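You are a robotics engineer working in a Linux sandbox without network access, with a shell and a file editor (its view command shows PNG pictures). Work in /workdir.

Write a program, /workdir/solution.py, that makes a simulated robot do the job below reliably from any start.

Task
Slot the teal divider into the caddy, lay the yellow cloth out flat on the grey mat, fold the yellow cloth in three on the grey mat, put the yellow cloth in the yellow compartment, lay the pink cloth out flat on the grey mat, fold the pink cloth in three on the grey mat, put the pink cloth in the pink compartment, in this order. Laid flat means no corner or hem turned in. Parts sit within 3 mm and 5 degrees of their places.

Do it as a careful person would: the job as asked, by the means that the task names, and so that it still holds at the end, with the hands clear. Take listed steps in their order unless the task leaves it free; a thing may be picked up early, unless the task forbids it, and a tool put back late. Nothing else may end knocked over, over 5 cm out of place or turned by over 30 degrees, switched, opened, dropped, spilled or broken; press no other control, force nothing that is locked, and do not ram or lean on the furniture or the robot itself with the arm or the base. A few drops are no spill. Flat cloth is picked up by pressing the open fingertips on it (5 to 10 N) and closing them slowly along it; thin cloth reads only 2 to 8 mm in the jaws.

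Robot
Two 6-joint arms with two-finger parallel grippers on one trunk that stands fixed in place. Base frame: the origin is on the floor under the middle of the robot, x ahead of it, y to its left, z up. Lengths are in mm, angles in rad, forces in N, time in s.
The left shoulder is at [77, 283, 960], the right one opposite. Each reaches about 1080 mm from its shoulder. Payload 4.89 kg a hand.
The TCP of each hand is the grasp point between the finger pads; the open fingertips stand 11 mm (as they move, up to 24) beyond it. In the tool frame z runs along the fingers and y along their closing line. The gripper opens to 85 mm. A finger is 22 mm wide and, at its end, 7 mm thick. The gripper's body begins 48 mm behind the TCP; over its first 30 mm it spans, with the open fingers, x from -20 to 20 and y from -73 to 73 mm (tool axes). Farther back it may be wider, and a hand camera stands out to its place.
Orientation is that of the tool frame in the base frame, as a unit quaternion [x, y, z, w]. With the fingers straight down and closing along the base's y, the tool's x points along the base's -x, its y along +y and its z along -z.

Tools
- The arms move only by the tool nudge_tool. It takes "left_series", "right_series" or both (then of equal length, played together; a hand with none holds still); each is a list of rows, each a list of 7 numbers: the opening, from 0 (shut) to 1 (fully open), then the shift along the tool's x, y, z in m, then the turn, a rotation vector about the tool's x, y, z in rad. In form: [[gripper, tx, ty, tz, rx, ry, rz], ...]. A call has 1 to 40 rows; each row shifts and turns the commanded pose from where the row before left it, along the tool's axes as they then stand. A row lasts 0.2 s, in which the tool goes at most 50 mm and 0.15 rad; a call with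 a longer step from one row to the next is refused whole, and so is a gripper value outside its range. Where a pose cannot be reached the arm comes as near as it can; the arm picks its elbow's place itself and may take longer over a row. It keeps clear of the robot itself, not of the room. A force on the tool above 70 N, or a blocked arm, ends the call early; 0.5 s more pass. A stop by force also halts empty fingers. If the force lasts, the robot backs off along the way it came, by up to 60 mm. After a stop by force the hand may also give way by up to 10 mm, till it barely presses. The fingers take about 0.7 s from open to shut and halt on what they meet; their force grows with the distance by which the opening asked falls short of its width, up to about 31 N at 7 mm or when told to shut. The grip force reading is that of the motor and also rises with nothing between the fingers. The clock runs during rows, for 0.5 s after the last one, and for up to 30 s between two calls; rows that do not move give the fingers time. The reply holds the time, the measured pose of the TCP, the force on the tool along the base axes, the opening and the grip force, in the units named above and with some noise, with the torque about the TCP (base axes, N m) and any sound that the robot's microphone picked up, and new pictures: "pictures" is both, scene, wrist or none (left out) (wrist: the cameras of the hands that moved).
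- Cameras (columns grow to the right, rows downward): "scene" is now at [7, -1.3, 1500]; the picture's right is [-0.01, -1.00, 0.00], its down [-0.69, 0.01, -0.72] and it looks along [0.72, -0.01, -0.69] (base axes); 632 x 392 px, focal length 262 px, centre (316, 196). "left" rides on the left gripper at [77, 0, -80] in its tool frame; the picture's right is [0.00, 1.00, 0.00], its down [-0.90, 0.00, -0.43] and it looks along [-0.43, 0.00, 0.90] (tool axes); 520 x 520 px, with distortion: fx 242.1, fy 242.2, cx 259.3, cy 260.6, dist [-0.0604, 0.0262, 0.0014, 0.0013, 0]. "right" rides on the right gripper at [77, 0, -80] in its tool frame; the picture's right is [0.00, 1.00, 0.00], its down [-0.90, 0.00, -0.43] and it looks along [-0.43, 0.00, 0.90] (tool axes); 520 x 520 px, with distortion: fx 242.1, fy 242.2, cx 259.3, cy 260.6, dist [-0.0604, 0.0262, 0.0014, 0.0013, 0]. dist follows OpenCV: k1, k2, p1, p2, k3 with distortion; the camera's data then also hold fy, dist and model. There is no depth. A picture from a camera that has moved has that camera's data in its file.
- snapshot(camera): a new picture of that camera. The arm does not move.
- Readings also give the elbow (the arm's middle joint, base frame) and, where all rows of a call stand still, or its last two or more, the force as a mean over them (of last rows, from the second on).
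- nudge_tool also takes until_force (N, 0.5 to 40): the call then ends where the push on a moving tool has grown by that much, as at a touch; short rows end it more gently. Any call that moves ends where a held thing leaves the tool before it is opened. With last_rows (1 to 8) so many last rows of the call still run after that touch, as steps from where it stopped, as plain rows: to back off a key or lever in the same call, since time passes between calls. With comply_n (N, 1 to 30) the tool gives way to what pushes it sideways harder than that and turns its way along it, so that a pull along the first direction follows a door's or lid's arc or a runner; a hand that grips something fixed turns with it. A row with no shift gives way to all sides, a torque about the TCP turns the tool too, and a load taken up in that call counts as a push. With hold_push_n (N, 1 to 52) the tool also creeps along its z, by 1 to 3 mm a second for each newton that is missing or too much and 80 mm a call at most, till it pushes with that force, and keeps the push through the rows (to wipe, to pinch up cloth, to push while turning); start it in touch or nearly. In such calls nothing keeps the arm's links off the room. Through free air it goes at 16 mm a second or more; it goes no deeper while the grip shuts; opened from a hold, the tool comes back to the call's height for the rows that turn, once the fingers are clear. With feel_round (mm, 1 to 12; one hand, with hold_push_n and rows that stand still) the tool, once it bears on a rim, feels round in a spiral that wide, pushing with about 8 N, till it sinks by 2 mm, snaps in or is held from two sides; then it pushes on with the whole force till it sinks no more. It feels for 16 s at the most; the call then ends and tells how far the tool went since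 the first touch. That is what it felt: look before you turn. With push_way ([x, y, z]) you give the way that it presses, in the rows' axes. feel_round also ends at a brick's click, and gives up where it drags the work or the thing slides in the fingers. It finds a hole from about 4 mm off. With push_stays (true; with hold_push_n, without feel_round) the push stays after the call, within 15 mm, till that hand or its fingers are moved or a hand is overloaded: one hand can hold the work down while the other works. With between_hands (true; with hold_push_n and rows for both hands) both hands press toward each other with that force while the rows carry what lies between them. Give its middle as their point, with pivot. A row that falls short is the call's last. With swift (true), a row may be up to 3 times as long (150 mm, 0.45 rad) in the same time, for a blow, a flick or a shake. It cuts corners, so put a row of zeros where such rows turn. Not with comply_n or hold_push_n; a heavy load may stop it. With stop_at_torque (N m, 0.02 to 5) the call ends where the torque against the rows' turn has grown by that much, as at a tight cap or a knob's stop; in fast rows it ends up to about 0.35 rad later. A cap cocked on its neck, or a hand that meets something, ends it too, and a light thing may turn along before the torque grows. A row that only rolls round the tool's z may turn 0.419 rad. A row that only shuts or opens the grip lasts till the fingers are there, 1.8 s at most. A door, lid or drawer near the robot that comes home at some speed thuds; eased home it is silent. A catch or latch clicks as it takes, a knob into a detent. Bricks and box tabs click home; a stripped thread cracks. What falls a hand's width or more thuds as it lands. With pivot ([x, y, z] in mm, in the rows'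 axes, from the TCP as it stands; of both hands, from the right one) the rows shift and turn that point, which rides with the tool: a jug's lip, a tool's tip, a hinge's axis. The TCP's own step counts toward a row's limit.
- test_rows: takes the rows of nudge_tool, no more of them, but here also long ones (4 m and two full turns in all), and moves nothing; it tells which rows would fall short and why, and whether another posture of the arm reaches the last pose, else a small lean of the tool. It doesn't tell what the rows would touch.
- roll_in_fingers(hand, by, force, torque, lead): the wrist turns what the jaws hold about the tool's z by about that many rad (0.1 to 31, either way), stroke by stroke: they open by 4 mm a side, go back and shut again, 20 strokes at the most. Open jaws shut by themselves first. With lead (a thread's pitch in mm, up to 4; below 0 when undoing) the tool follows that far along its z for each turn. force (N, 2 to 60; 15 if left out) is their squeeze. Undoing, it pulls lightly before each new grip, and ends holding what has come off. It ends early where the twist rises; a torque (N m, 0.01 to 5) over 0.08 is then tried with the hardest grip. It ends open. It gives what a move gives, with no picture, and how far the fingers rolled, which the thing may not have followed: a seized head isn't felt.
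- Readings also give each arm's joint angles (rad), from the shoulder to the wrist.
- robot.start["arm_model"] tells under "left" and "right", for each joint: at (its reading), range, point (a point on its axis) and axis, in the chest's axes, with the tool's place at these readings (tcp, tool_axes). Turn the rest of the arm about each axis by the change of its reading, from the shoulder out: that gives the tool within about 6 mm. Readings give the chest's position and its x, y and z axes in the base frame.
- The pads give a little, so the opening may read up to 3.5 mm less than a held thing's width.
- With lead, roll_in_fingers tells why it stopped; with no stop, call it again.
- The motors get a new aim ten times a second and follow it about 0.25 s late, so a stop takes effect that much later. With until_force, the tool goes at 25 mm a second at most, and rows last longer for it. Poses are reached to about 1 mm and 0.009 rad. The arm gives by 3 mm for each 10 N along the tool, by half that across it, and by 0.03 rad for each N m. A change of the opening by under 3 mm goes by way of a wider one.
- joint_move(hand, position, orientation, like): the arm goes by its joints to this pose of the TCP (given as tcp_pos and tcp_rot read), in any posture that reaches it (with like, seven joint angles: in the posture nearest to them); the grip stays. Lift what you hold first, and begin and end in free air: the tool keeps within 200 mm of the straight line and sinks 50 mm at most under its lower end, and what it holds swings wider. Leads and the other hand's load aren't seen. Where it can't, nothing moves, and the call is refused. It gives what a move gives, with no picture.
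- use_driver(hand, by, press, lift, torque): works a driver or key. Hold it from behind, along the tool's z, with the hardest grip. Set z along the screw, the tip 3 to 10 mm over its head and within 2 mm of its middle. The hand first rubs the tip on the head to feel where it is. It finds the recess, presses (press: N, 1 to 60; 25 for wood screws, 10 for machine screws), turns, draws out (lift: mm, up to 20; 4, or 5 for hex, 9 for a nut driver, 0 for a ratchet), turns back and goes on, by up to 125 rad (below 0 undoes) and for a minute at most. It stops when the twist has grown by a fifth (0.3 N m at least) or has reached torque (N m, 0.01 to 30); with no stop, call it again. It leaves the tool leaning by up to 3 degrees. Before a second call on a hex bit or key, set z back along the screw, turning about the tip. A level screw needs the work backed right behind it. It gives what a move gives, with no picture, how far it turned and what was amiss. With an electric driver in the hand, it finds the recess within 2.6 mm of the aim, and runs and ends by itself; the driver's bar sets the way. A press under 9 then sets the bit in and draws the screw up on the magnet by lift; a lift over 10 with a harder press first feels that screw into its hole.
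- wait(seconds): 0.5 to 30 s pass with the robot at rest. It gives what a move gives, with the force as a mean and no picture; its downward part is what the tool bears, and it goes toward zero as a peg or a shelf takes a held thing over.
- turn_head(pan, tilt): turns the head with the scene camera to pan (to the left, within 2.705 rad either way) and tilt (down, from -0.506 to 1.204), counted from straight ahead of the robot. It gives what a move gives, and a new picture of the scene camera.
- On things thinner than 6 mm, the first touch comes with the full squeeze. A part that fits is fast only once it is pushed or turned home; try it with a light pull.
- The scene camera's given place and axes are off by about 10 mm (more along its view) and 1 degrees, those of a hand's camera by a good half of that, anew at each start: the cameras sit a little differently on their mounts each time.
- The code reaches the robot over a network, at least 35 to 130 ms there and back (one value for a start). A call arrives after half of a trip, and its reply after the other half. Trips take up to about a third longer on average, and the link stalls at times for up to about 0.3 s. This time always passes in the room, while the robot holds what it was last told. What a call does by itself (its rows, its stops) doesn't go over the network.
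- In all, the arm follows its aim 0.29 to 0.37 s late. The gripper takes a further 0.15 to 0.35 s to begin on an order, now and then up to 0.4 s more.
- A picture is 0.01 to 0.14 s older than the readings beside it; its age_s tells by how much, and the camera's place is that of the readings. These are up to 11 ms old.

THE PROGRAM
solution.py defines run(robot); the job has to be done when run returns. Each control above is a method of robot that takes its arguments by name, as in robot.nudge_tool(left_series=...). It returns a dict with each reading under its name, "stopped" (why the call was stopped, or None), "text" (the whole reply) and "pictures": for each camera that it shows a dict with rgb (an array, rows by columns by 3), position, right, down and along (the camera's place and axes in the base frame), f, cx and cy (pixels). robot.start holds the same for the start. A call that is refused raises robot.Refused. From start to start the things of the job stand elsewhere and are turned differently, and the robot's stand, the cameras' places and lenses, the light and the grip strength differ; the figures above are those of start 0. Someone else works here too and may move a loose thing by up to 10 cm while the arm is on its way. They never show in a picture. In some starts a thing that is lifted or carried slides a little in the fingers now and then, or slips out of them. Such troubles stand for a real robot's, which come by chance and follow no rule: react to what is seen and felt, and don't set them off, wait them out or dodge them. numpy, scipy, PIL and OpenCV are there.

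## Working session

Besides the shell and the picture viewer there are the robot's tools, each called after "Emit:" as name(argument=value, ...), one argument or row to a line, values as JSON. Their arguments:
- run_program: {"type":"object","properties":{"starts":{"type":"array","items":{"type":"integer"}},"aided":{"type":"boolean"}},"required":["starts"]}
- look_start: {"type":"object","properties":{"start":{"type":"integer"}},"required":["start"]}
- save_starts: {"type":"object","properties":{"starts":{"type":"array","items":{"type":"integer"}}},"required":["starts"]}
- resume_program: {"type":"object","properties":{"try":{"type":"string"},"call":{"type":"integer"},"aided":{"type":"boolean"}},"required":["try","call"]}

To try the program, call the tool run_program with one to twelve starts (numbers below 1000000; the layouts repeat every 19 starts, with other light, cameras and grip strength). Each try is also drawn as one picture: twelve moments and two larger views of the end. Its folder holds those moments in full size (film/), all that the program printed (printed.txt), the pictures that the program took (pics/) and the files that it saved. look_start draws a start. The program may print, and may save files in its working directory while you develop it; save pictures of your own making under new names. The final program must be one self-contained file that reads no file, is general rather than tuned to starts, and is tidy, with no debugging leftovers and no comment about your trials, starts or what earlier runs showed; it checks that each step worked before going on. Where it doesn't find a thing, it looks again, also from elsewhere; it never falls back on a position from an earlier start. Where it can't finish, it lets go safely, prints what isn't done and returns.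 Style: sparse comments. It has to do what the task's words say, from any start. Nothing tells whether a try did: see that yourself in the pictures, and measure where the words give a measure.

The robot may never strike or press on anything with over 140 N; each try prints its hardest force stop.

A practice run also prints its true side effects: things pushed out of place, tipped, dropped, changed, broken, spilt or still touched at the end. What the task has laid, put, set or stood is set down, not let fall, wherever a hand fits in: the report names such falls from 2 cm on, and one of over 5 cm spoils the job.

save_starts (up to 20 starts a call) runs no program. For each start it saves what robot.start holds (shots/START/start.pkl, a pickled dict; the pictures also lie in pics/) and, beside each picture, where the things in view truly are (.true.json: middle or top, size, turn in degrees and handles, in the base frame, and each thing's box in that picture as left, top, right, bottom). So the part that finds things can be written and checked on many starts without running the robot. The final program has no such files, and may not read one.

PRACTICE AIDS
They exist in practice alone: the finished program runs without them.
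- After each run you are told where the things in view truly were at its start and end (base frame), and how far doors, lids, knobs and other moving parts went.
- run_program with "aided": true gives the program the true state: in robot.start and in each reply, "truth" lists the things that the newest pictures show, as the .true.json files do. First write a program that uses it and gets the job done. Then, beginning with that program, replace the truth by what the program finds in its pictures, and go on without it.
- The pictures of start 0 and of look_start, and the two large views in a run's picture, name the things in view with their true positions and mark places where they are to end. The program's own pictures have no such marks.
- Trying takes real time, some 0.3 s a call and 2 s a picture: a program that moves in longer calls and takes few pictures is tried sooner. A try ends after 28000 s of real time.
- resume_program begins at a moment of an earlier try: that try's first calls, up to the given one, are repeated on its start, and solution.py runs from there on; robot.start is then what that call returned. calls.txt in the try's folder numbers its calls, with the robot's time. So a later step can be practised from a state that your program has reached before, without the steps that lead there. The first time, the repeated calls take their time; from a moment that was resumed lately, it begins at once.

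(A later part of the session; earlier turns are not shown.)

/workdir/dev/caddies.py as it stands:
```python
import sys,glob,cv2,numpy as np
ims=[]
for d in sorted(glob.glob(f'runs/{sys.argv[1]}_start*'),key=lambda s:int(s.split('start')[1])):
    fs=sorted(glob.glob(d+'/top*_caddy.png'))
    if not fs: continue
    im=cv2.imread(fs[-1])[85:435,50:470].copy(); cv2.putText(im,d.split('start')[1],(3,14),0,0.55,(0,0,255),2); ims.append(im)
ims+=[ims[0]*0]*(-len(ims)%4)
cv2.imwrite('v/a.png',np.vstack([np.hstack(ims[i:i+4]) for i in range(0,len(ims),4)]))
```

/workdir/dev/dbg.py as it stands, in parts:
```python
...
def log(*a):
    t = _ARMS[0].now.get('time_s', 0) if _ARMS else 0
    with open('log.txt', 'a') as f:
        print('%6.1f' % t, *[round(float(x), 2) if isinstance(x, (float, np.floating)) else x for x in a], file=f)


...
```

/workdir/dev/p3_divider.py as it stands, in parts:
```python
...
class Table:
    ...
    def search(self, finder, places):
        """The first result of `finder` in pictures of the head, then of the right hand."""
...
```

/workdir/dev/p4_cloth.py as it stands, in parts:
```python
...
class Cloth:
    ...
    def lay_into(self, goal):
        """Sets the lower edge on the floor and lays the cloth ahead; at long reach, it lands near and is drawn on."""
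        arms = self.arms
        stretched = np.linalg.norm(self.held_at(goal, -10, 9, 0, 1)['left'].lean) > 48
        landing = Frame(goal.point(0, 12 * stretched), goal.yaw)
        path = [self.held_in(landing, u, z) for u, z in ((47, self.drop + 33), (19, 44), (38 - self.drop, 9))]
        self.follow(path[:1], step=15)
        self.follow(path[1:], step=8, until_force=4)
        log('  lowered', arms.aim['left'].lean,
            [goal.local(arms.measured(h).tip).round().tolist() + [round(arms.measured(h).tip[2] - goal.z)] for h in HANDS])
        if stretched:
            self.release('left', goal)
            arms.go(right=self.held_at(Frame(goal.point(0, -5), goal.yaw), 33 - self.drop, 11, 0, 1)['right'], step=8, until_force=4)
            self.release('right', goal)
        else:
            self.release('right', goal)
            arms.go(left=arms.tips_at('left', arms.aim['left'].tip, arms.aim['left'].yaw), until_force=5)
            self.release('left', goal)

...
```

Emit:
run_program(
  starts=[135,154,192,2,21,40],
  aided=true,
)

```text
start 135: the program ran to its end; ended at 372 s after 190 calls; force stops 0; side effects: none; picture: runs/040_start135/film.png
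truly, at the start (base frame, mm): caddy divider middle [1006.0, -160.0, 768.0], turned -91.0 degrees; yellow cloth middle [709.0, 200.0, 756.0]; grey mat top [760.0, -125.0, 742.0], turned -90.0 degrees; yellow compartment top [765.0, -385.0, 745.0], turned -90.0 degrees; pink cloth middle [883.0, 183.0, 757.0]; pink compartment top [765.0, -515.0, 745.0], turned -90.0 degrees; cloth caddy middle [765.0, -450.0, 760.0], turned -90.0 degrees; tin middle [715.0, 370.0, 749.0], turned -78.0 degrees; wash tub middle [798.0, 193.0, 757.0], turned -96.0 degrees; pink box right front ear middle [689.0, 468.0, 741.0], turned to -0.0 degrees (shut 90.0, open 0.0); ring cutter middle [815.0, 370.0, 750.0], turned -90.0 degrees
truly, at the end (base frame, mm): caddy divider middle [769.0, -450.0, 767.0], turned 0.0 degrees; yellow cloth middle [781.0, -519.0, 752.0]; grey mat top [760.0, -125.0, 742.0], turned -90.0 degrees; yellow compartment top [769.0, -385.0, 745.0], turned -90.0 degrees; pink cloth middle [880.0, 182.0, 757.0]; pink compartment top [769.0, -515.0, 745.0], turned -90.0 degrees; cloth caddy middle [769.0, -450.0, 760.0], turned -90.0 degrees; pink box inner wall middle [633.0, 580.0, 741.0], turned to -0.0 degrees (shut 90.0, open 0.0); pink box right front ear middle [689.0, 468.0, 741.0], turned to -0.0 degrees (shut 90.0, open 0.0); pink box wall top middle [661.0, 580.0, 741.0], turned to -0.0 degrees (shut 90.0, open 0.0); tin middle [715.0, 370.0, 749.0], turned -78.0 degrees; pink box front wall middle [690.0, 580.0, 741.0], turned to -0.0 degrees (shut 90.0, open 0.0); folded teal t-shirt middle [696.0, -856.0, 770.0], turned -89.0 degrees; folded teal t-shirt middle [693.0, -865.0, 750.0], turned -91.0 degrees; pink box right side middle [791.0,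 468.0, 741.0], turned to 0.0 degrees (shut 90.0, open 0.0); purple t-shirt middle [918.0, -878.0, 760.0]
truly, parts that move: pink box right front ear turns from 90 (shut) to 0 (open) degrees: -0 at the start, -0 to -0 on the way, -0 at the end; pink box inner wall turns from 90 (shut) to 0 (open) degrees: -0 at the start, -0 to -0 on the way, -0 at the end; pink box wall top turns from 90 (shut) to 0 (open) degrees: -0 at the start, -0 to -0 on the way, -0 at the end; pink box front wall turns from 90 (shut) to 0 (open) degrees: -0 at the start, -0 to -0 on the way, -0 at the end; pink box right side turns from 90 (shut) to 0 (open) degrees: 0 at the start, 0 to 0 on the way, 0 at the end; pink box left front ear turns from 90 (shut) to 0 (open) degrees: -0 at the start, -0 to -0 on the way, -0 at the end; pink box right back ear turns from 90 (shut) to 0 (open) degrees: 0 at the start, 0 to 0 on the way, 0 at the end; pink box right lid wing turns from 90 (shut) to 0 (open) degrees: 0 at the start, 0 to 0 on the way, 0 at the end

start 154: the program ran to its end; ended at 393 s after 194 calls; force stops 0; side effects: none; picture: runs/040_start154/film.png
truly, at the start (base frame, mm): caddy divider middle [1006.0, -160.0, 768.0], turned -91.0 degrees; yellow cloth middle [709.0, 200.0, 756.0]; grey mat top [760.0, -125.0, 742.0], turned -90.0 degrees; yellow compartment top [765.0, -385.0, 745.0], turned -90.0 degrees; pink cloth middle [883.0, 183.0, 757.0]; pink compartment top [765.0, -515.0, 745.0], turned -90.0 degrees; tin middle [715.0, 370.0, 749.0], turned -78.0 degrees; wash tub middle [798.0, 193.0, 757.0], turned -96.0 degrees; ring cutter middle [815.0, 370.0, 750.0], turned -90.0 degrees; cloth caddy middle [765.0, -450.0, 760.0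], turned -90.0 degrees; pink box right front ear middle [689.0, 468.0, 741.0], turned to -0.0 degrees (shut 90.0, open 0.0); pink box right side middle [791.0, 468.0, 741.0], turned to 0.0 degrees (shut 90.0, open 0.0); pink box right back ear middle [893.0, 468.0, 741.0], turned to 0.0 degrees (shut 90.0, open 0.0); pink box wall top middle [661.0, 580.0, 741.0], turned to -0.0 degrees (shut 90.0, open 0.0); pink box front wall middle [690.0, 580.0, 741.0], turned to -0.0 degrees (shut 90.0, open 0.0); pink box inner wall middle [633.0, 580.0, 741.0], turned to -0.0 degrees (shut 90.0, open 0.0)
truly, at the end (base frame, mm): caddy divider middle [769.0, -450.0, 767.0], turned 0.0 degrees; yellow cloth middle [776.0, -507.0, 751.0]; grey mat top [760.0, -125.0, 742.0], turned -90.0 degrees; yellow compartment top [770.0, -385.0, 745.0], turned -90.0 degrees; pink cloth middle [880.0, 182.0, 757.0]; pink compartment top [770.0, -515.0, 745.0], turned -90.0 degrees; cloth caddy middle [770.0, -450.0, 760.0], turned -90.0 degrees; pink box inner wall middle [633.0, 580.0, 741.0], turned to -0.0 degrees (shut 90.0, open 0.0); pink box right front ear middle [689.0, 468.0, 741.0], turned to -0.0 degrees (shut 90.0, open 0.0); pink box wall top middle [661.0, 580.0, 741.0], turned to -0.0 degrees (shut 90.0, open 0.0); tin middle [715.0, 370.0, 749.0], turned -78.0 degrees; pink box front wall middle [690.0, 580.0, 741.0], turned to -0.0 degrees (shut 90.0, open 0.0); folded teal t-shirt middle [696.0, -856.0, 770.0], turned -89.0 degrees; folded teal t-shirt middle [693.0, -865.0, 750.0], turned -91.0 degrees; purple t-shirt middle [918.0, -878.0, 760.0]; pink box right side middle [791.0, 468.0, 741.0], turned to 0.0 degrees (shut 90.0, open 0.0)
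truly, parts that move: pink box right front ear turns from 90 (shut) to 0 (open) degrees: -0 at the start, -0 to -0 on the way, -0 at the end; pink box right side turns from 90 (shut) to 0 (open) degrees: 0 at the start, 0 to 0 on the way, 0 at the end; pink box right back ear turns from 90 (shut) to 0 (open) degrees: 0 at the start, 0 to 0 on the way, 0 at the end; pink box wall top turns from 90 (shut) to 0 (open) degrees: -0 at the start, -0 to -0 on the way, -0 at the end; pink box front wall turns from 90 (shut) to 0 (open) degrees: -0 at the start, -0 to -0 on the way, -0 at the end; pink box inner wall turns from 90 (shut) to 0 (open) degrees: -0 at the start, -0 to -0 on the way, -0 at the end; pink box left front ear turns from 90 (shut) to 0 (open) degrees: -0 at the start, -0 to -0 on the way, -0 at the end; pink box right lid wing turns from 90 (shut) to 0 (open) degrees: 0 at the start, 0 to 0 on the way, 0 at the end

start 192: the program ran to its end; ended at 506 s after 265 calls; force stops 0; side effects: none; picture: runs/040_start192/film.png
truly, at the start (base frame, mm): caddy divider middle [1006.0, -160.0, 768.0], turned -91.0 degrees; yellow cloth middle [709.0, 200.0, 756.0]; grey mat top [760.0, -125.0, 742.0], turned -90.0 degrees; yellow compartment top [765.0, -385.0, 745.0], turned -90.0 degrees; pink cloth middle [883.0, 183.0, 757.0]; pink compartment top [765.0, -515.0, 745.0], turned -90.0 degrees; wash tub middle [798.0, 193.0, 757.0], turned -96.0 degrees; tin middle [715.0, 370.0, 749.0], turned -78.0 degrees; cloth caddy middle [765.0, -450.0, 760.0], turned -90.0 degrees
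truly, at the end (base frame, mm): caddy divider middle [768.0, -450.0, 767.0], turned 0.0 degrees; yellow cloth middle [762.0, -524.0, 752.0]; grey mat top [760.0, -125.0, 742.0], turned -90.0 degrees; yellow compartment top [768.0, -386.0, 745.0], turned -90.0 degrees; pink cloth middle [880.0, 183.0, 757.0]; pink compartment top [768.0, -516.0, 745.0], turned -90.0 degrees; cloth caddy middle [768.0, -451.0, 760.0], turned -90.0 degrees; pink box inner wall middle [633.0, 580.0, 741.0], turned to -0.0 degrees (shut 90.0, open 0.0); pink box right front ear middle [689.0, 468.0, 741.0], turned to -0.0 degrees (shut 90.0, open 0.0); pink box wall top middle [661.0, 580.0, 741.0], turned to -0.0 degrees (shut 90.0, open 0.0); tin middle [715.0, 370.0, 749.0], turned -78.0 degrees; pink box front wall middle [690.0, 580.0, 741.0], turned to -0.0 degrees (shut 90.0, open 0.0); folded teal t-shirt middle [696.0, -856.0, 770.0], turned -89.0 degrees; folded teal t-shirt middle [693.0, -865.0, 750.0], turned -91.0 degrees; pink box right side middle [791.0, 468.0, 741.0], turned to 0.0 degrees (shut 90.0, open 0.0); purple t-shirt middle [918.0, -878.0, 760.0]
truly, parts that move: pink box inner wall turns from 90 (shut) to 0 (open) degrees: -0 at the start, -0 to -0 on the way, -0 at the end; pink box right front ear turns from 90 (shut) to 0 (open) degrees: -0 at the start, -0 to -0 on the way, -0 at the end; pink box wall top turns from 90 (shut) to 0 (open) degrees: -0 at the start, -0 to -0 on the way, -0 at the end; pink box front wall turns from 90 (shut) to 0 (open) degrees: -0 at the start, -0 to -0 on the way, -0 at the end; pink box right side turns from 90 (shut) to 0 (open) degrees: 0 at the start, 0 to 0 on the way, 0 at the end; pink box left front ear turns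 from 90 (shut) to 0 (open) degrees: -0 at the start, -0 to -0 on the way, -0 at the end; pink box right back ear turns from 90 (shut) to 0 (open) degrees: 0 at the start, 0 to 0 on the way, 0 at the end; pink box right lid wing turns from 90 (shut) to 0 (open) degrees: 0 at the start, 0 to 0 on the way, 0 at the end

start 2: the program ran to its end; ended at 532 s after 270 calls; force stops 0; side effects: none; picture: runs/040_start2/film.png
truly, at the start (base frame, mm): caddy divider middle [1006.0, -160.0, 768.0], turned -91.0 degrees; yellow cloth middle [709.0, 200.0, 756.0]; grey mat top [760.0, -125.0, 742.0], turned -90.0 degrees; yellow compartment top [765.0, -385.0, 745.0], turned -90.0 degrees; pink cloth middle [882.0, 183.0, 757.0]; pink compartment top [765.0, -515.0, 745.0], turned -90.0 degrees; cloth caddy middle [765.0, -450.0, 760.0], turned -90.0 degrees; wash tub middle [798.0, 194.0, 757.0], turned -96.0 degrees; tin middle [715.0, 370.0, 749.0], turned -78.0 degrees
truly, at the end (base frame, mm): yellow cloth middle [775.0, -131.0, 744.0]; grey mat top [760.0, -125.0, 742.0], turned -90.0 degrees; yellow compartment top [770.0, -385.0, 745.0], turned -90.0 degrees; pink cloth middle [880.0, 183.0, 757.0]; divider rest middle [1014.0, -162.0, 749.0], turned -91.0 degrees; wash tub middle [797.0, 193.0, 757.0], turned -96.0 degrees; cloth caddy middle [770.0, -450.0, 760.0], turned -90.0 degrees; ring cutter middle [815.0, 370.0, 750.0], turned -90.0 degrees; tin middle [715.0, 370.0, 749.0], turned -78.0 degrees
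truly, parts that move: pink box inner wall turns from 90 (shut) to 0 (open) degrees: -0 at the start, -0 to -0 on the way, -0 at the end; pink box right front ear turns from 90 (shut) to 0 (open) degrees: -0 at the start, -0 to -0 on the way, -0 at the end; pink box wall top turns from 90 (shut) to 0 (open) degrees: -0 at the start, -0 to -0 on the way, -0 at the end; pink box front wall turns from 90 (shut) to 0 (open) degrees: -0 at the start, -0 to -0 on the way, -0 at the end; pink box right side turns from 90 (shut) to 0 (open) degrees: 0 at the start, 0 to 0 on the way, 0 at the end; pink box left front ear turns from 90 (shut) to 0 (open) degrees: -0 at the start, -0 to -0 on the way, -0 at the end; pink box right back ear turns from 90 (shut) to 0 (open) degrees: 0 at the start, 0 to 0 on the way, 0 at the end; pink box right lid wing turns from 90 (shut) to 0 (open) degrees: 0 at the start, 0 to 0 on the way, 0 at the end

start 21: the program ran to its end; ended at 441 s after 232 calls; force stops 0; side effects: none; picture: runs/040_start21/film.png
truly, at the start (base frame, mm): caddy divider middle [1006.0, -160.0, 768.0], turned -91.0 degrees; yellow cloth middle [709.0, 200.0, 756.0]; grey mat top [760.0, -125.0, 742.0], turned -90.0 degrees; yellow compartment top [765.0, -385.0, 745.0], turned -90.0 degrees; pink cloth middle [883.0, 183.0, 757.0]; pink compartment top [765.0, -515.0, 745.0], turned -90.0 degrees; tin middle [715.0, 370.0, 749.0], turned -78.0 degrees; wash tub middle [798.0, 193.0, 757.0], turned -96.0 degrees; cloth caddy middle [765.0, -450.0, 760.0], turned -90.0 degrees; pink box right front ear middle [689.0, 468.0, 741.0], turned to -0.0 degrees (shut 90.0, open 0.0); ring cutter middle [815.0, 370.0, 750.0], turned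 -90.0 degrees; pink box right side middle [791.0, 468.0, 741.0], turned to 0.0 degrees (shut 90.0, open 0.0); pink box inner wall middle [633.0, 580.0, 741.0], turned to -0.0 degrees (shut 90.0, open 0.0); pink box wall top middle [661.0, 580.0, 741.0], turned to -0.0 degrees (shut 90.0, open 0.0); pink box front wall middle [690.0, 580.0, 741.0], turned to -0.0 degrees (shut 90.0, open 0.0); pink box right back ear middle [893.0, 468.0, 741.0], turned to 0.0 degrees (shut 90.0, open 0.0)
truly, at the end (base frame, mm): caddy divider middle [768.0, -449.0, 767.0], turned 0.0 degrees; yellow cloth middle [769.0, -506.0, 752.0]; grey mat top [760.0, -125.0, 742.0], turned -90.0 degrees; yellow compartment top [768.0, -384.0, 745.0], turned -90.0 degrees; pink cloth middle [880.0, 183.0, 757.0]; pink compartment top [768.0, -514.0, 745.0], turned -90.0 degrees; cloth caddy middle [768.0, -449.0, 760.0], turned -90.0 degrees; pink box inner wall middle [633.0, 580.0, 741.0], turned to -0.0 degrees (shut 90.0, open 0.0); pink box right front ear middle [689.0, 468.0, 741.0], turned to -0.0 degrees (shut 90.0, open 0.0); pink box wall top middle [661.0, 580.0, 741.0], turned to -0.0 degrees (shut 90.0, open 0.0); tin middle [715.0, 370.0, 749.0], turned -78.0 degrees; pink box front wall middle [690.0, 580.0, 741.0], turned to -0.0 degrees (shut 90.0, open 0.0); folded teal t-shirt middle [696.0, -856.0, 770.0], turned -89.0 degrees; folded teal t-shirt middle [693.0, -865.0, 750.0], turned -91.0 degrees; pink box right side middle [791.0, 468.0, 741.0], turned to 0.0 degrees (shut 90.0, open 0.0); purple t-shirt middle [918.0, -878.0, 760.0]
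truly, parts that move: pink box right front ear turns from 90 (shut) to 0 (open) degrees: -0 at the start, -0 to -0 on the way, -0 at the end; pink box right side turns from 90 (shut) to 0 (open) degrees: 0 at the start, 0 to 0 on the way, 0 at the end; pink box inner wall turns from 90 (shut) to 0 (open) degrees: -0 at the start, -0 to -0 on the way, -0 at the end; pink box wall top turns from 90 (shut) to 0 (open) degrees: -0 at the start, -0 to -0 on the way, -0 at the end; pink box front wall turns from 90 (shut) to 0 (open) degrees: -0 at the start, -0 to -0 on the way, -0 at the end; pink box right back ear turns from 90 (shut) to 0 (open) degrees: 0 at the start, 0 to 0 on the way, 0 at the end; pink box left front ear turns from 90 (shut) to 0 (open) degrees: -0 at the start, -0 to -0 on the way, -0 at the end; pink box right lid wing turns from 90 (shut) to 0 (open) degrees: 0 at the start, 0 to 0 on the way, 0 at the end

start 40: the program ran to its end; ended at 553 s after 281 calls; force stops 0; side effects: none; picture: runs/040_start40/film.png
truly, at the start (base frame, mm): caddy divider middle [1006.0, -160.0, 768.0], turned -91.0 degrees; yellow cloth middle [709.0, 200.0, 756.0]; grey mat top [760.0, -125.0, 742.0], turned -90.0 degrees; yellow compartment top [765.0, -385.0, 745.0], turned -90.0 degrees; pink cloth middle [883.0, 183.0, 757.0]; pink compartment top [765.0, -515.0, 745.0], turned -90.0 degrees; cloth caddy middle [765.0, -450.0, 760.0], turned -90.0 degrees; tin middle [715.0, 370.0, 749.0], turned -78.0 degrees; wash tub middle [798.0, 193.0, 757.0], turned -96.0 degrees; ring cutter middle [815.0, 370.0, 750.0], turned -90.0 degrees; pink box right front ear middle [689.0, 468.0, 741.0], turned to -0.0 degrees (shut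 90.0, open 0.0); pink box right side middle [791.0, 468.0, 741.0], turned to 0.0 degrees (shut 90.0, open 0.0)
truly, at the end (base frame, mm): yellow cloth middle [779.0, -126.0, 745.0]; grey mat top [760.0, -125.0, 742.0], turned -90.0 degrees; yellow compartment top [769.0, -386.0, 745.0], turned -90.0 degrees; pink cloth middle [879.0, 179.0, 757.0]; divider rest middle [1016.0, -161.0, 749.0], turned -92.0 degrees; wash tub middle [797.0, 189.0, 757.0], turned -96.0 degrees; cloth caddy middle [769.0, -451.0, 760.0], turned -90.0 degrees; ring cutter middle [815.0, 370.0, 750.0], turned -90.0 degrees; tin middle [715.0, 370.0, 749.0], turned -78.0 degrees
truly, parts that move: pink box right front ear turns from 90 (shut) to 0 (open) degrees: -0 at the start, -0 to -0 on the way, -0 at the end; pink box right side turns from 90 (shut) to 0 (open) degrees: 0 at the start, 0 to 0 on the way, 0 at the end; pink box inner wall turns from 90 (shut) to 0 (open) degrees: -0 at the start, -0 to -0 on the way, -0 at the end; pink box wall top turns from 90 (shut) to 0 (open) degrees: -0 at the start, -0 to -0 on the way, -0 at the end; pink box front wall turns from 90 (shut) to 0 (open) degrees: -0 at the start, -0 to -0 on the way, -0 at the end; pink box left front ear turns from 90 (shut) to 0 (open) degrees: -0 at the start, -0 to -0 on the way, -0 at the end; pink box right back ear turns from 90 (shut) to 0 (open) degrees: 0 at the start, 0 to 0 on the way, 0 at the end; pink box right lid wing turns from 90 (shut) to 0 (open) degrees: 0 at the start, 0 to 0 on the way, 0 at the end
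```

```bash
cd /workdir; for s in 135 154 192 21; do echo $s; grep -E "lowered|CADDY|hanging|LOST" runs/040_start$s/log.txt | cut -c1-140; done; for s in 2 40; do echo == $s; grep -E "SHEET|NOTE|LOST|hanging|FAILED|carried" runs/040_start$s/log.txt | cut -c1-150; done;  python3 dev/caddies.py 040
```

```text
135
 339.2   hanging 96 53.36
 351.6   lowered [ 17.34 -51.89   0.  ] [[31.0, 127.0, 46], [-11.0, -95.0, 12]]
 371.4 CADDY [([[131, -48], [140, 25], [-130, 29], [-111, -46]], 34.0)]
154
 359.4   hanging 104 48.95
 371.8   lowered [ 17.19 -51.98   0.  ] [[29.0, 128.0, 47], [-10.0, -100.0, 6]]
 393.2 CADDY [([[133, 41], [-120, 44], [-128, -19], [139, -28]], 28.0)]
192
 474.9   hanging 108 55.87
 487.1   lowered [ 17.29 -51.94   0.  ] [[32.0, 128.0, 46], [-16.0, -93.0, 7]]
 506.2 CADDY [([[126, -47], [117, 37], [-134, 22], [-126, -58]], 23.0)]
21
 409.8   hanging 104 52.11
 422.1   lowered [ 17.5  -51.91   0.  ] [[33.0, 130.0, 45], [-13.0, -91.0, 7]]
 441.3 CADDY [([[131, -32], [125, 58], [-127, 44], [-133, -26]], 28.0)]
== 2
  67.7 NOTE rest [0.45 0.  ] [0.42 0.48]
 117.8 SHEET 1 [-43. 326.] -5 size [194. 188.] side 172 ang [138, 89, 90, 90] sides [162. 174. 156. 186.] top [(46.0, [6, 4, 3, 1])]
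 156.2 SHEET 2 [ 15. -17.] 1 size [243. 263.] side 239 ang [99, 94, 82, 107] sides [231. 256. 225. 246.] top [(16.0, [4, 4, 1, 3])]
 204.7 SHEET 3 [-25.  -0.] -2 size [247. 269.] side 240 ang [102, 55, 82, 115] sides [242. 255. 221. 253.] top [(25.0, [4, 3, 1, 2])]
 243.0 SHEET 4 [ 9. -7.] 0 size [250. 265.] side 245 ang [98, 98, 98, 110] sides [239. 254. 239. 249.] top [(20.0, [4, 5, 4, 2])]
 259.8 SHEET 5 [-20.  -5.] -1 size [259. 266.] side 254 ang [106, 98, 98, 110] sides [247. 257. 250. 252.] top [(6.0, [3, 4, 5, 3])]
 276.8 SHEET 6 [ 2. -7.] 1 size [261. 266.] side 254 ang [102, 102, 94, 102] sides [251. 255. 252. 256.] top [(6.0, [3, 5, 5, 2])]
 292.9 SHEET 7 [-17.  -5.] -1 size [262. 267.] side 254 ang [106, 98, 90, 102] sides [249. 258. 252. 255.] top [(6.0, [4, 5, 4, 2])]
 326.4 SHEET 8 [ 63. -10.] -3 size [ 95. 273.] side 152 ang [111, 123, 94, 120] sides [ 81. 260.  84. 256.] top [(14.0, [1, 3, 5, 1])]
 347.6 NOTE squeeze [7.3]
 358.6 NOTE regather [8.9]
 360.6 NOTE squeeze [8.9]
 365.9 NOTE rock [6.5]
 371.2   hanging 180 50.24
 392.2 SHEET 10 [-42. -14.] -1 size [202. 259.] side 177 ang [102, 98, 90, 94] sides [ 72. 252. 211. 219.] top [(24.0, [4, 3, 4, 5])]
 430.3 SHEET 11 [-35.  15.] 6 size [243. 271.] side 245 ang [111, 102, 90, 111] sides [239. 250. 238. 254.] top [(13.0, [4, 2, 3, 3])]
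 449.5 SHEET 12 [7. 1.] 2 size [260. 268.] side 253 ang [111, 102, 87, 99] sides [250. 249. 247. 257.] top [(8.0, [4, 4, 4, 2])]
 465.8 SHEET 13 [-16.  -2.] -1 size [255. 268.] side 251 ang [111, 98, 86, 98] sides [252. 251. 251. 255.] top [(11.0, [3, 5, 4, 1])]
 482.6 SHEET 14 [ 0. -6.] 2 size [259. 269.] side 253 ang [115, 94, 90, 99] sides [250. 254. 248. 258.] top [(5.0, [4, 4, 4, 2])]
 498.7 SHEET 15 [-18.  -4.] -1 size [255. 269.] side 252 ang [115, 99, 90, 98] sides [250. 252. 251. 257.] top [(11.0, [3, 5, 4, 2])]
 531.6 FAILED time
== 40
  65.0 NOTE rest [0.45 0.  ] [0.45 0.45]
 116.1 SHEET 1 [-44. 326.] -5 size [193. 188.] side 172 ang [131, 90, 90, 90] sides [162. 174. 157. 186.] top [(46.0, [6, 4, 2, 2])]
 156.5 SHEET 2 [ 23. -12.] -1 size [257. 263.] side 243 ang [102, 94, 95, 116] sides [240. 257. 217. 247.] top [(15.0, [4, 4, 4, 1])]
 192.7 SHEET 3 [-22.  -2.] 0 size [255. 264.] side 251 ang [95, 102, 98, 119] sides [249. 253. 243. 251.] top [(8.0, [4, 4, 3, 2])]
 211.2 SHEET 4 [-1. -4.] 1 size [261. 266.] side 254 ang [98, 90, 94, 106] sides [253. 254. 250. 256.] top [(5.0, [4, 4, 3, 2])]
 227.4 SHEET 5 [-19.  -2.] 0 size [261. 266.] side 255 ang [102, 95, 90, 106] sides [253. 258. 253. 254.] top [(4.0, [4, 4, 4, 3])]
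 258.4 SHEET 6 [63. -1.] 0 size [ 97. 269.] side 154 ang [123, 102, 94, 110] sides [ 84. 261.  88. 263.] top [(15.0, [5, 3, 3, 3])]
 273.4 NOTE squeeze [9.3, 7.4]
 289.1 NOTE regather [8.5, 8.5]
 290.9 NOTE squeeze [8.5, 8.5]
 301.9 NOTE rock [2.4, 6.3]
 306.4   hanging 192 54.37
 327.3 SHEET 8 [-98.   7.] 35 size [228. 247.] side 196 ang [82, 116, 90, 102] sides [227. 247.  87. 221.] top [(29.0, [6, 4, 4, 1])]
 365.3 SHEET 9 [-88.   8.] 40 size [226. 249.] side 190 ang [109, 104, 98, 104] sides [222. 247.  73. 243.] top [(23.0, [11, 4, 6, 1])]
 402.7 SHEET 10 [23. 13.] -5 size [213. 258.] side 192 ang [105, 97, 74, 98] sides [218. 239.  54. 248.] top [(23.0, [5, 4, 4, 3])]
 440.4 SHEET 11 [-40.  14.] 10 size [221. 265.] side 209 ang [107, 137, 85, 135] sides [225. 259. 148. 195.] top [(34.0, [3, 1, 3, 4])]
 479.4 SHEET 12 [45. -0.] 2 size [201. 298.] side 184 ang [119, 161, 78, 115] sides [230.  91. 172. 294.] top [(20.0, [9, 1, 6, 5])]
 519.0 SHEET 13 [-58.  38.] 15 size [238. 248.] side 212 ang [100, 65, 125, 106] sides [232. 254. 148. 222.] top [(23.0, [2, 3, 4, 3])]
 552.7 FAILED time
```

View /workdir/v/a.png

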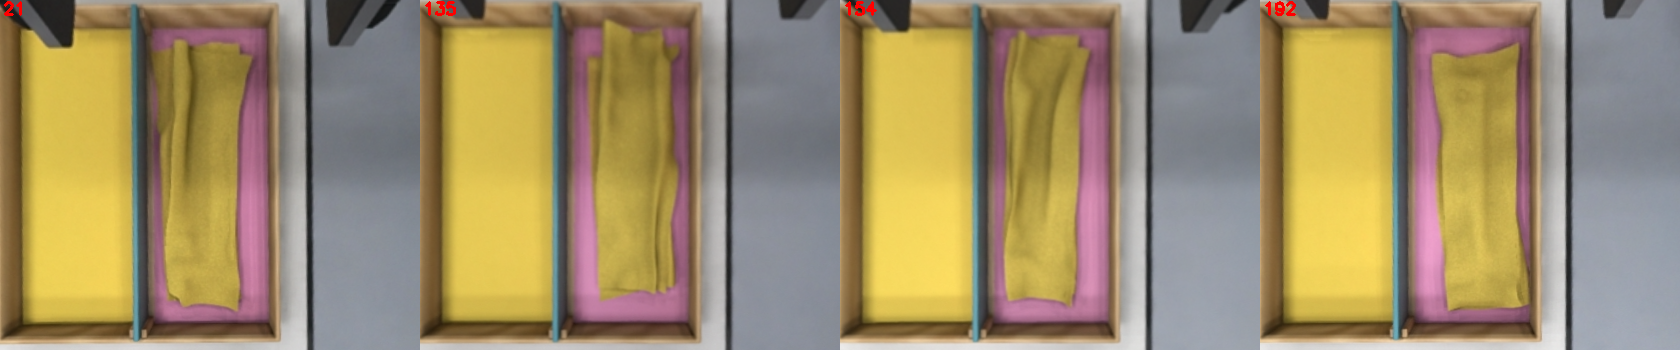

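```bash
cd /workdir && sed -i "s/self.held_at(Frame(goal.point(0, -5), goal.yaw), 33 - self.drop, 11, 0, 1)/self.held_at(goal, 33 - self.drop, 11, 0, 1)/" dev/p4_cloth.py && python3 - <<'E'
import glob,re
rows=[]
for f in sorted(glob.glob('runs/03[2-9]_start*/log.txt')+glob.glob('runs/040_start*/log.txt')):
    seq=[];sheet=''
    for l in open(f):
        if 'SHEET' in l: seq=[]; sheet=re.search(r'size (\[.*?\])',l).group(1)
        if ' shut ' in l: seq.append('shut'+str(re.findall(r'\d+\.\d',l[8:])))
        m=re.search(r'NOTE (squeeze|regather|rock) (.*)',l)
        if m: seq.append(m.group(1)[:3]+m.group(2))
        if ' pinched ' in l: seq.append('P'+str(re.findall(r'\d+\.\d',l[8:])))
        if 'hanging' in l: rows.append((f[5:17],sheet,int(l.split()[2]),seq))
import collections
c=collections.Counter()
for f,sh,h,seq in rows:
    last=[s[:3] for s in seq if s[:3] in('squ','reg','roc')]
    kind='roc' if 'roc' in last else 'reg' if 'reg' in last else 'squ' if last else 'none'
    c[kind,h>130]+=1
    if kind in('roc',) or h>130: print(f,sh,h,' '.join(seq).replace("'",""))
print(sorted(c.items()))
E
```

```text
033_start58/ [ 96. 267.] 88 shut[2.5, 8.1] roc8.0 > 3.1 P[2.5, 3.1]
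033_start70/ [ 97. 273.] 188 shut[7.1, 7.3] roc7.1 7.3 > 2.1 3.0 P[2.1, 3.0]
034_start116 [ 94. 268.] 92 shut[4.5, 6.9] squ[6.9] reg[6.9] squ[6.9] roc[2.9] P[2.3, 2.7]
034_start118 [ 94. 272.] 88 shut[5.8, 9.2] squ[9.2] reg[8.0] squ[8.0] roc[7.4] roc[2.5] P[2.6, 2.1]
034_start126 [103. 271.] 192 shut[6.0, 8.2] squ[8.2] reg[2.8] P[2.3, 2.5]
034_start126 [106. 271.] 188 shut[2.4, 4.6] P[2.4, 2.0]
034_start127 [100. 271.] 196 shut[2.0, 3.2] P[2.0, 3.2]
037_start114 [ 95. 270.] 88 shut[7.3, 8.1] squ[7.3, 8.1] reg[7.9, 7.8] squ[7.9, 7.8] roc[7.9, 2.8] roc[7.9] P[7.8, 2.4]
037_start12/ [ 98. 277.] 100 shut[2.3, 8.6] squ[8.6] reg[7.6] squ[7.6] roc[1.9] P[2.3, 1.9]
037_start162 [102. 268.] 184 shut[2.0, 4.6] P[2.0, 2.3]
037_start173 [ 99. 271.] 96 shut[7.3, 7.1] squ[7.3, 6.6] reg[8.0, 2.9] squ[8.0] roc[8.0] roc[2.0] P[2.0, 2.4]
037_start192 [ 96. 277.] 84 shut[7.9, 10.5] squ[7.9, 10.5] reg[4.2, 10.4] squ[10.4] roc[8.8] roc[2.5] P[3.0, 2.5]
039_start173 [ 97. 274.] 196 shut[7.2, 5.9] squ[7.2] reg[8.2] squ[8.2] roc[1.8] P[1.8, 2.3]
039_start192 [ 97. 274.] 88 shut[9.4, 10.2] squ[9.4, 10.2] reg[9.6, 8.8] squ[9.6, 8.8] roc[4.5, 2.1] P[2.3, 2.1]
039_start2/l [ 95. 270.] 92 shut[6.3, 8.7] squ[8.7] reg[8.5] squ[8.5] roc[4.2] P[2.4, 2.6]
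039_start59/ [100. 268.] 192 shut[1.8, 3.0] P[1.8, 2.6]
040_start2/l [ 95. 273.] 180 shut[7.3, 4.7] squ[7.3] reg[8.9] squ[8.9] roc[6.5] P[5.5, 2.2]
040_start40/ [ 97. 269.] 192 shut[9.3, 7.4] squ[9.3, 7.4] reg[8.5, 8.5] squ[8.5, 8.5] roc[2.4, 6.3] P[2.4, 6.3]
[(('none', False), 45), (('none', True), 4), (('reg', False), 27), (('reg', True), 1), (('roc', False), 9), (('roc', True), 4)]
```

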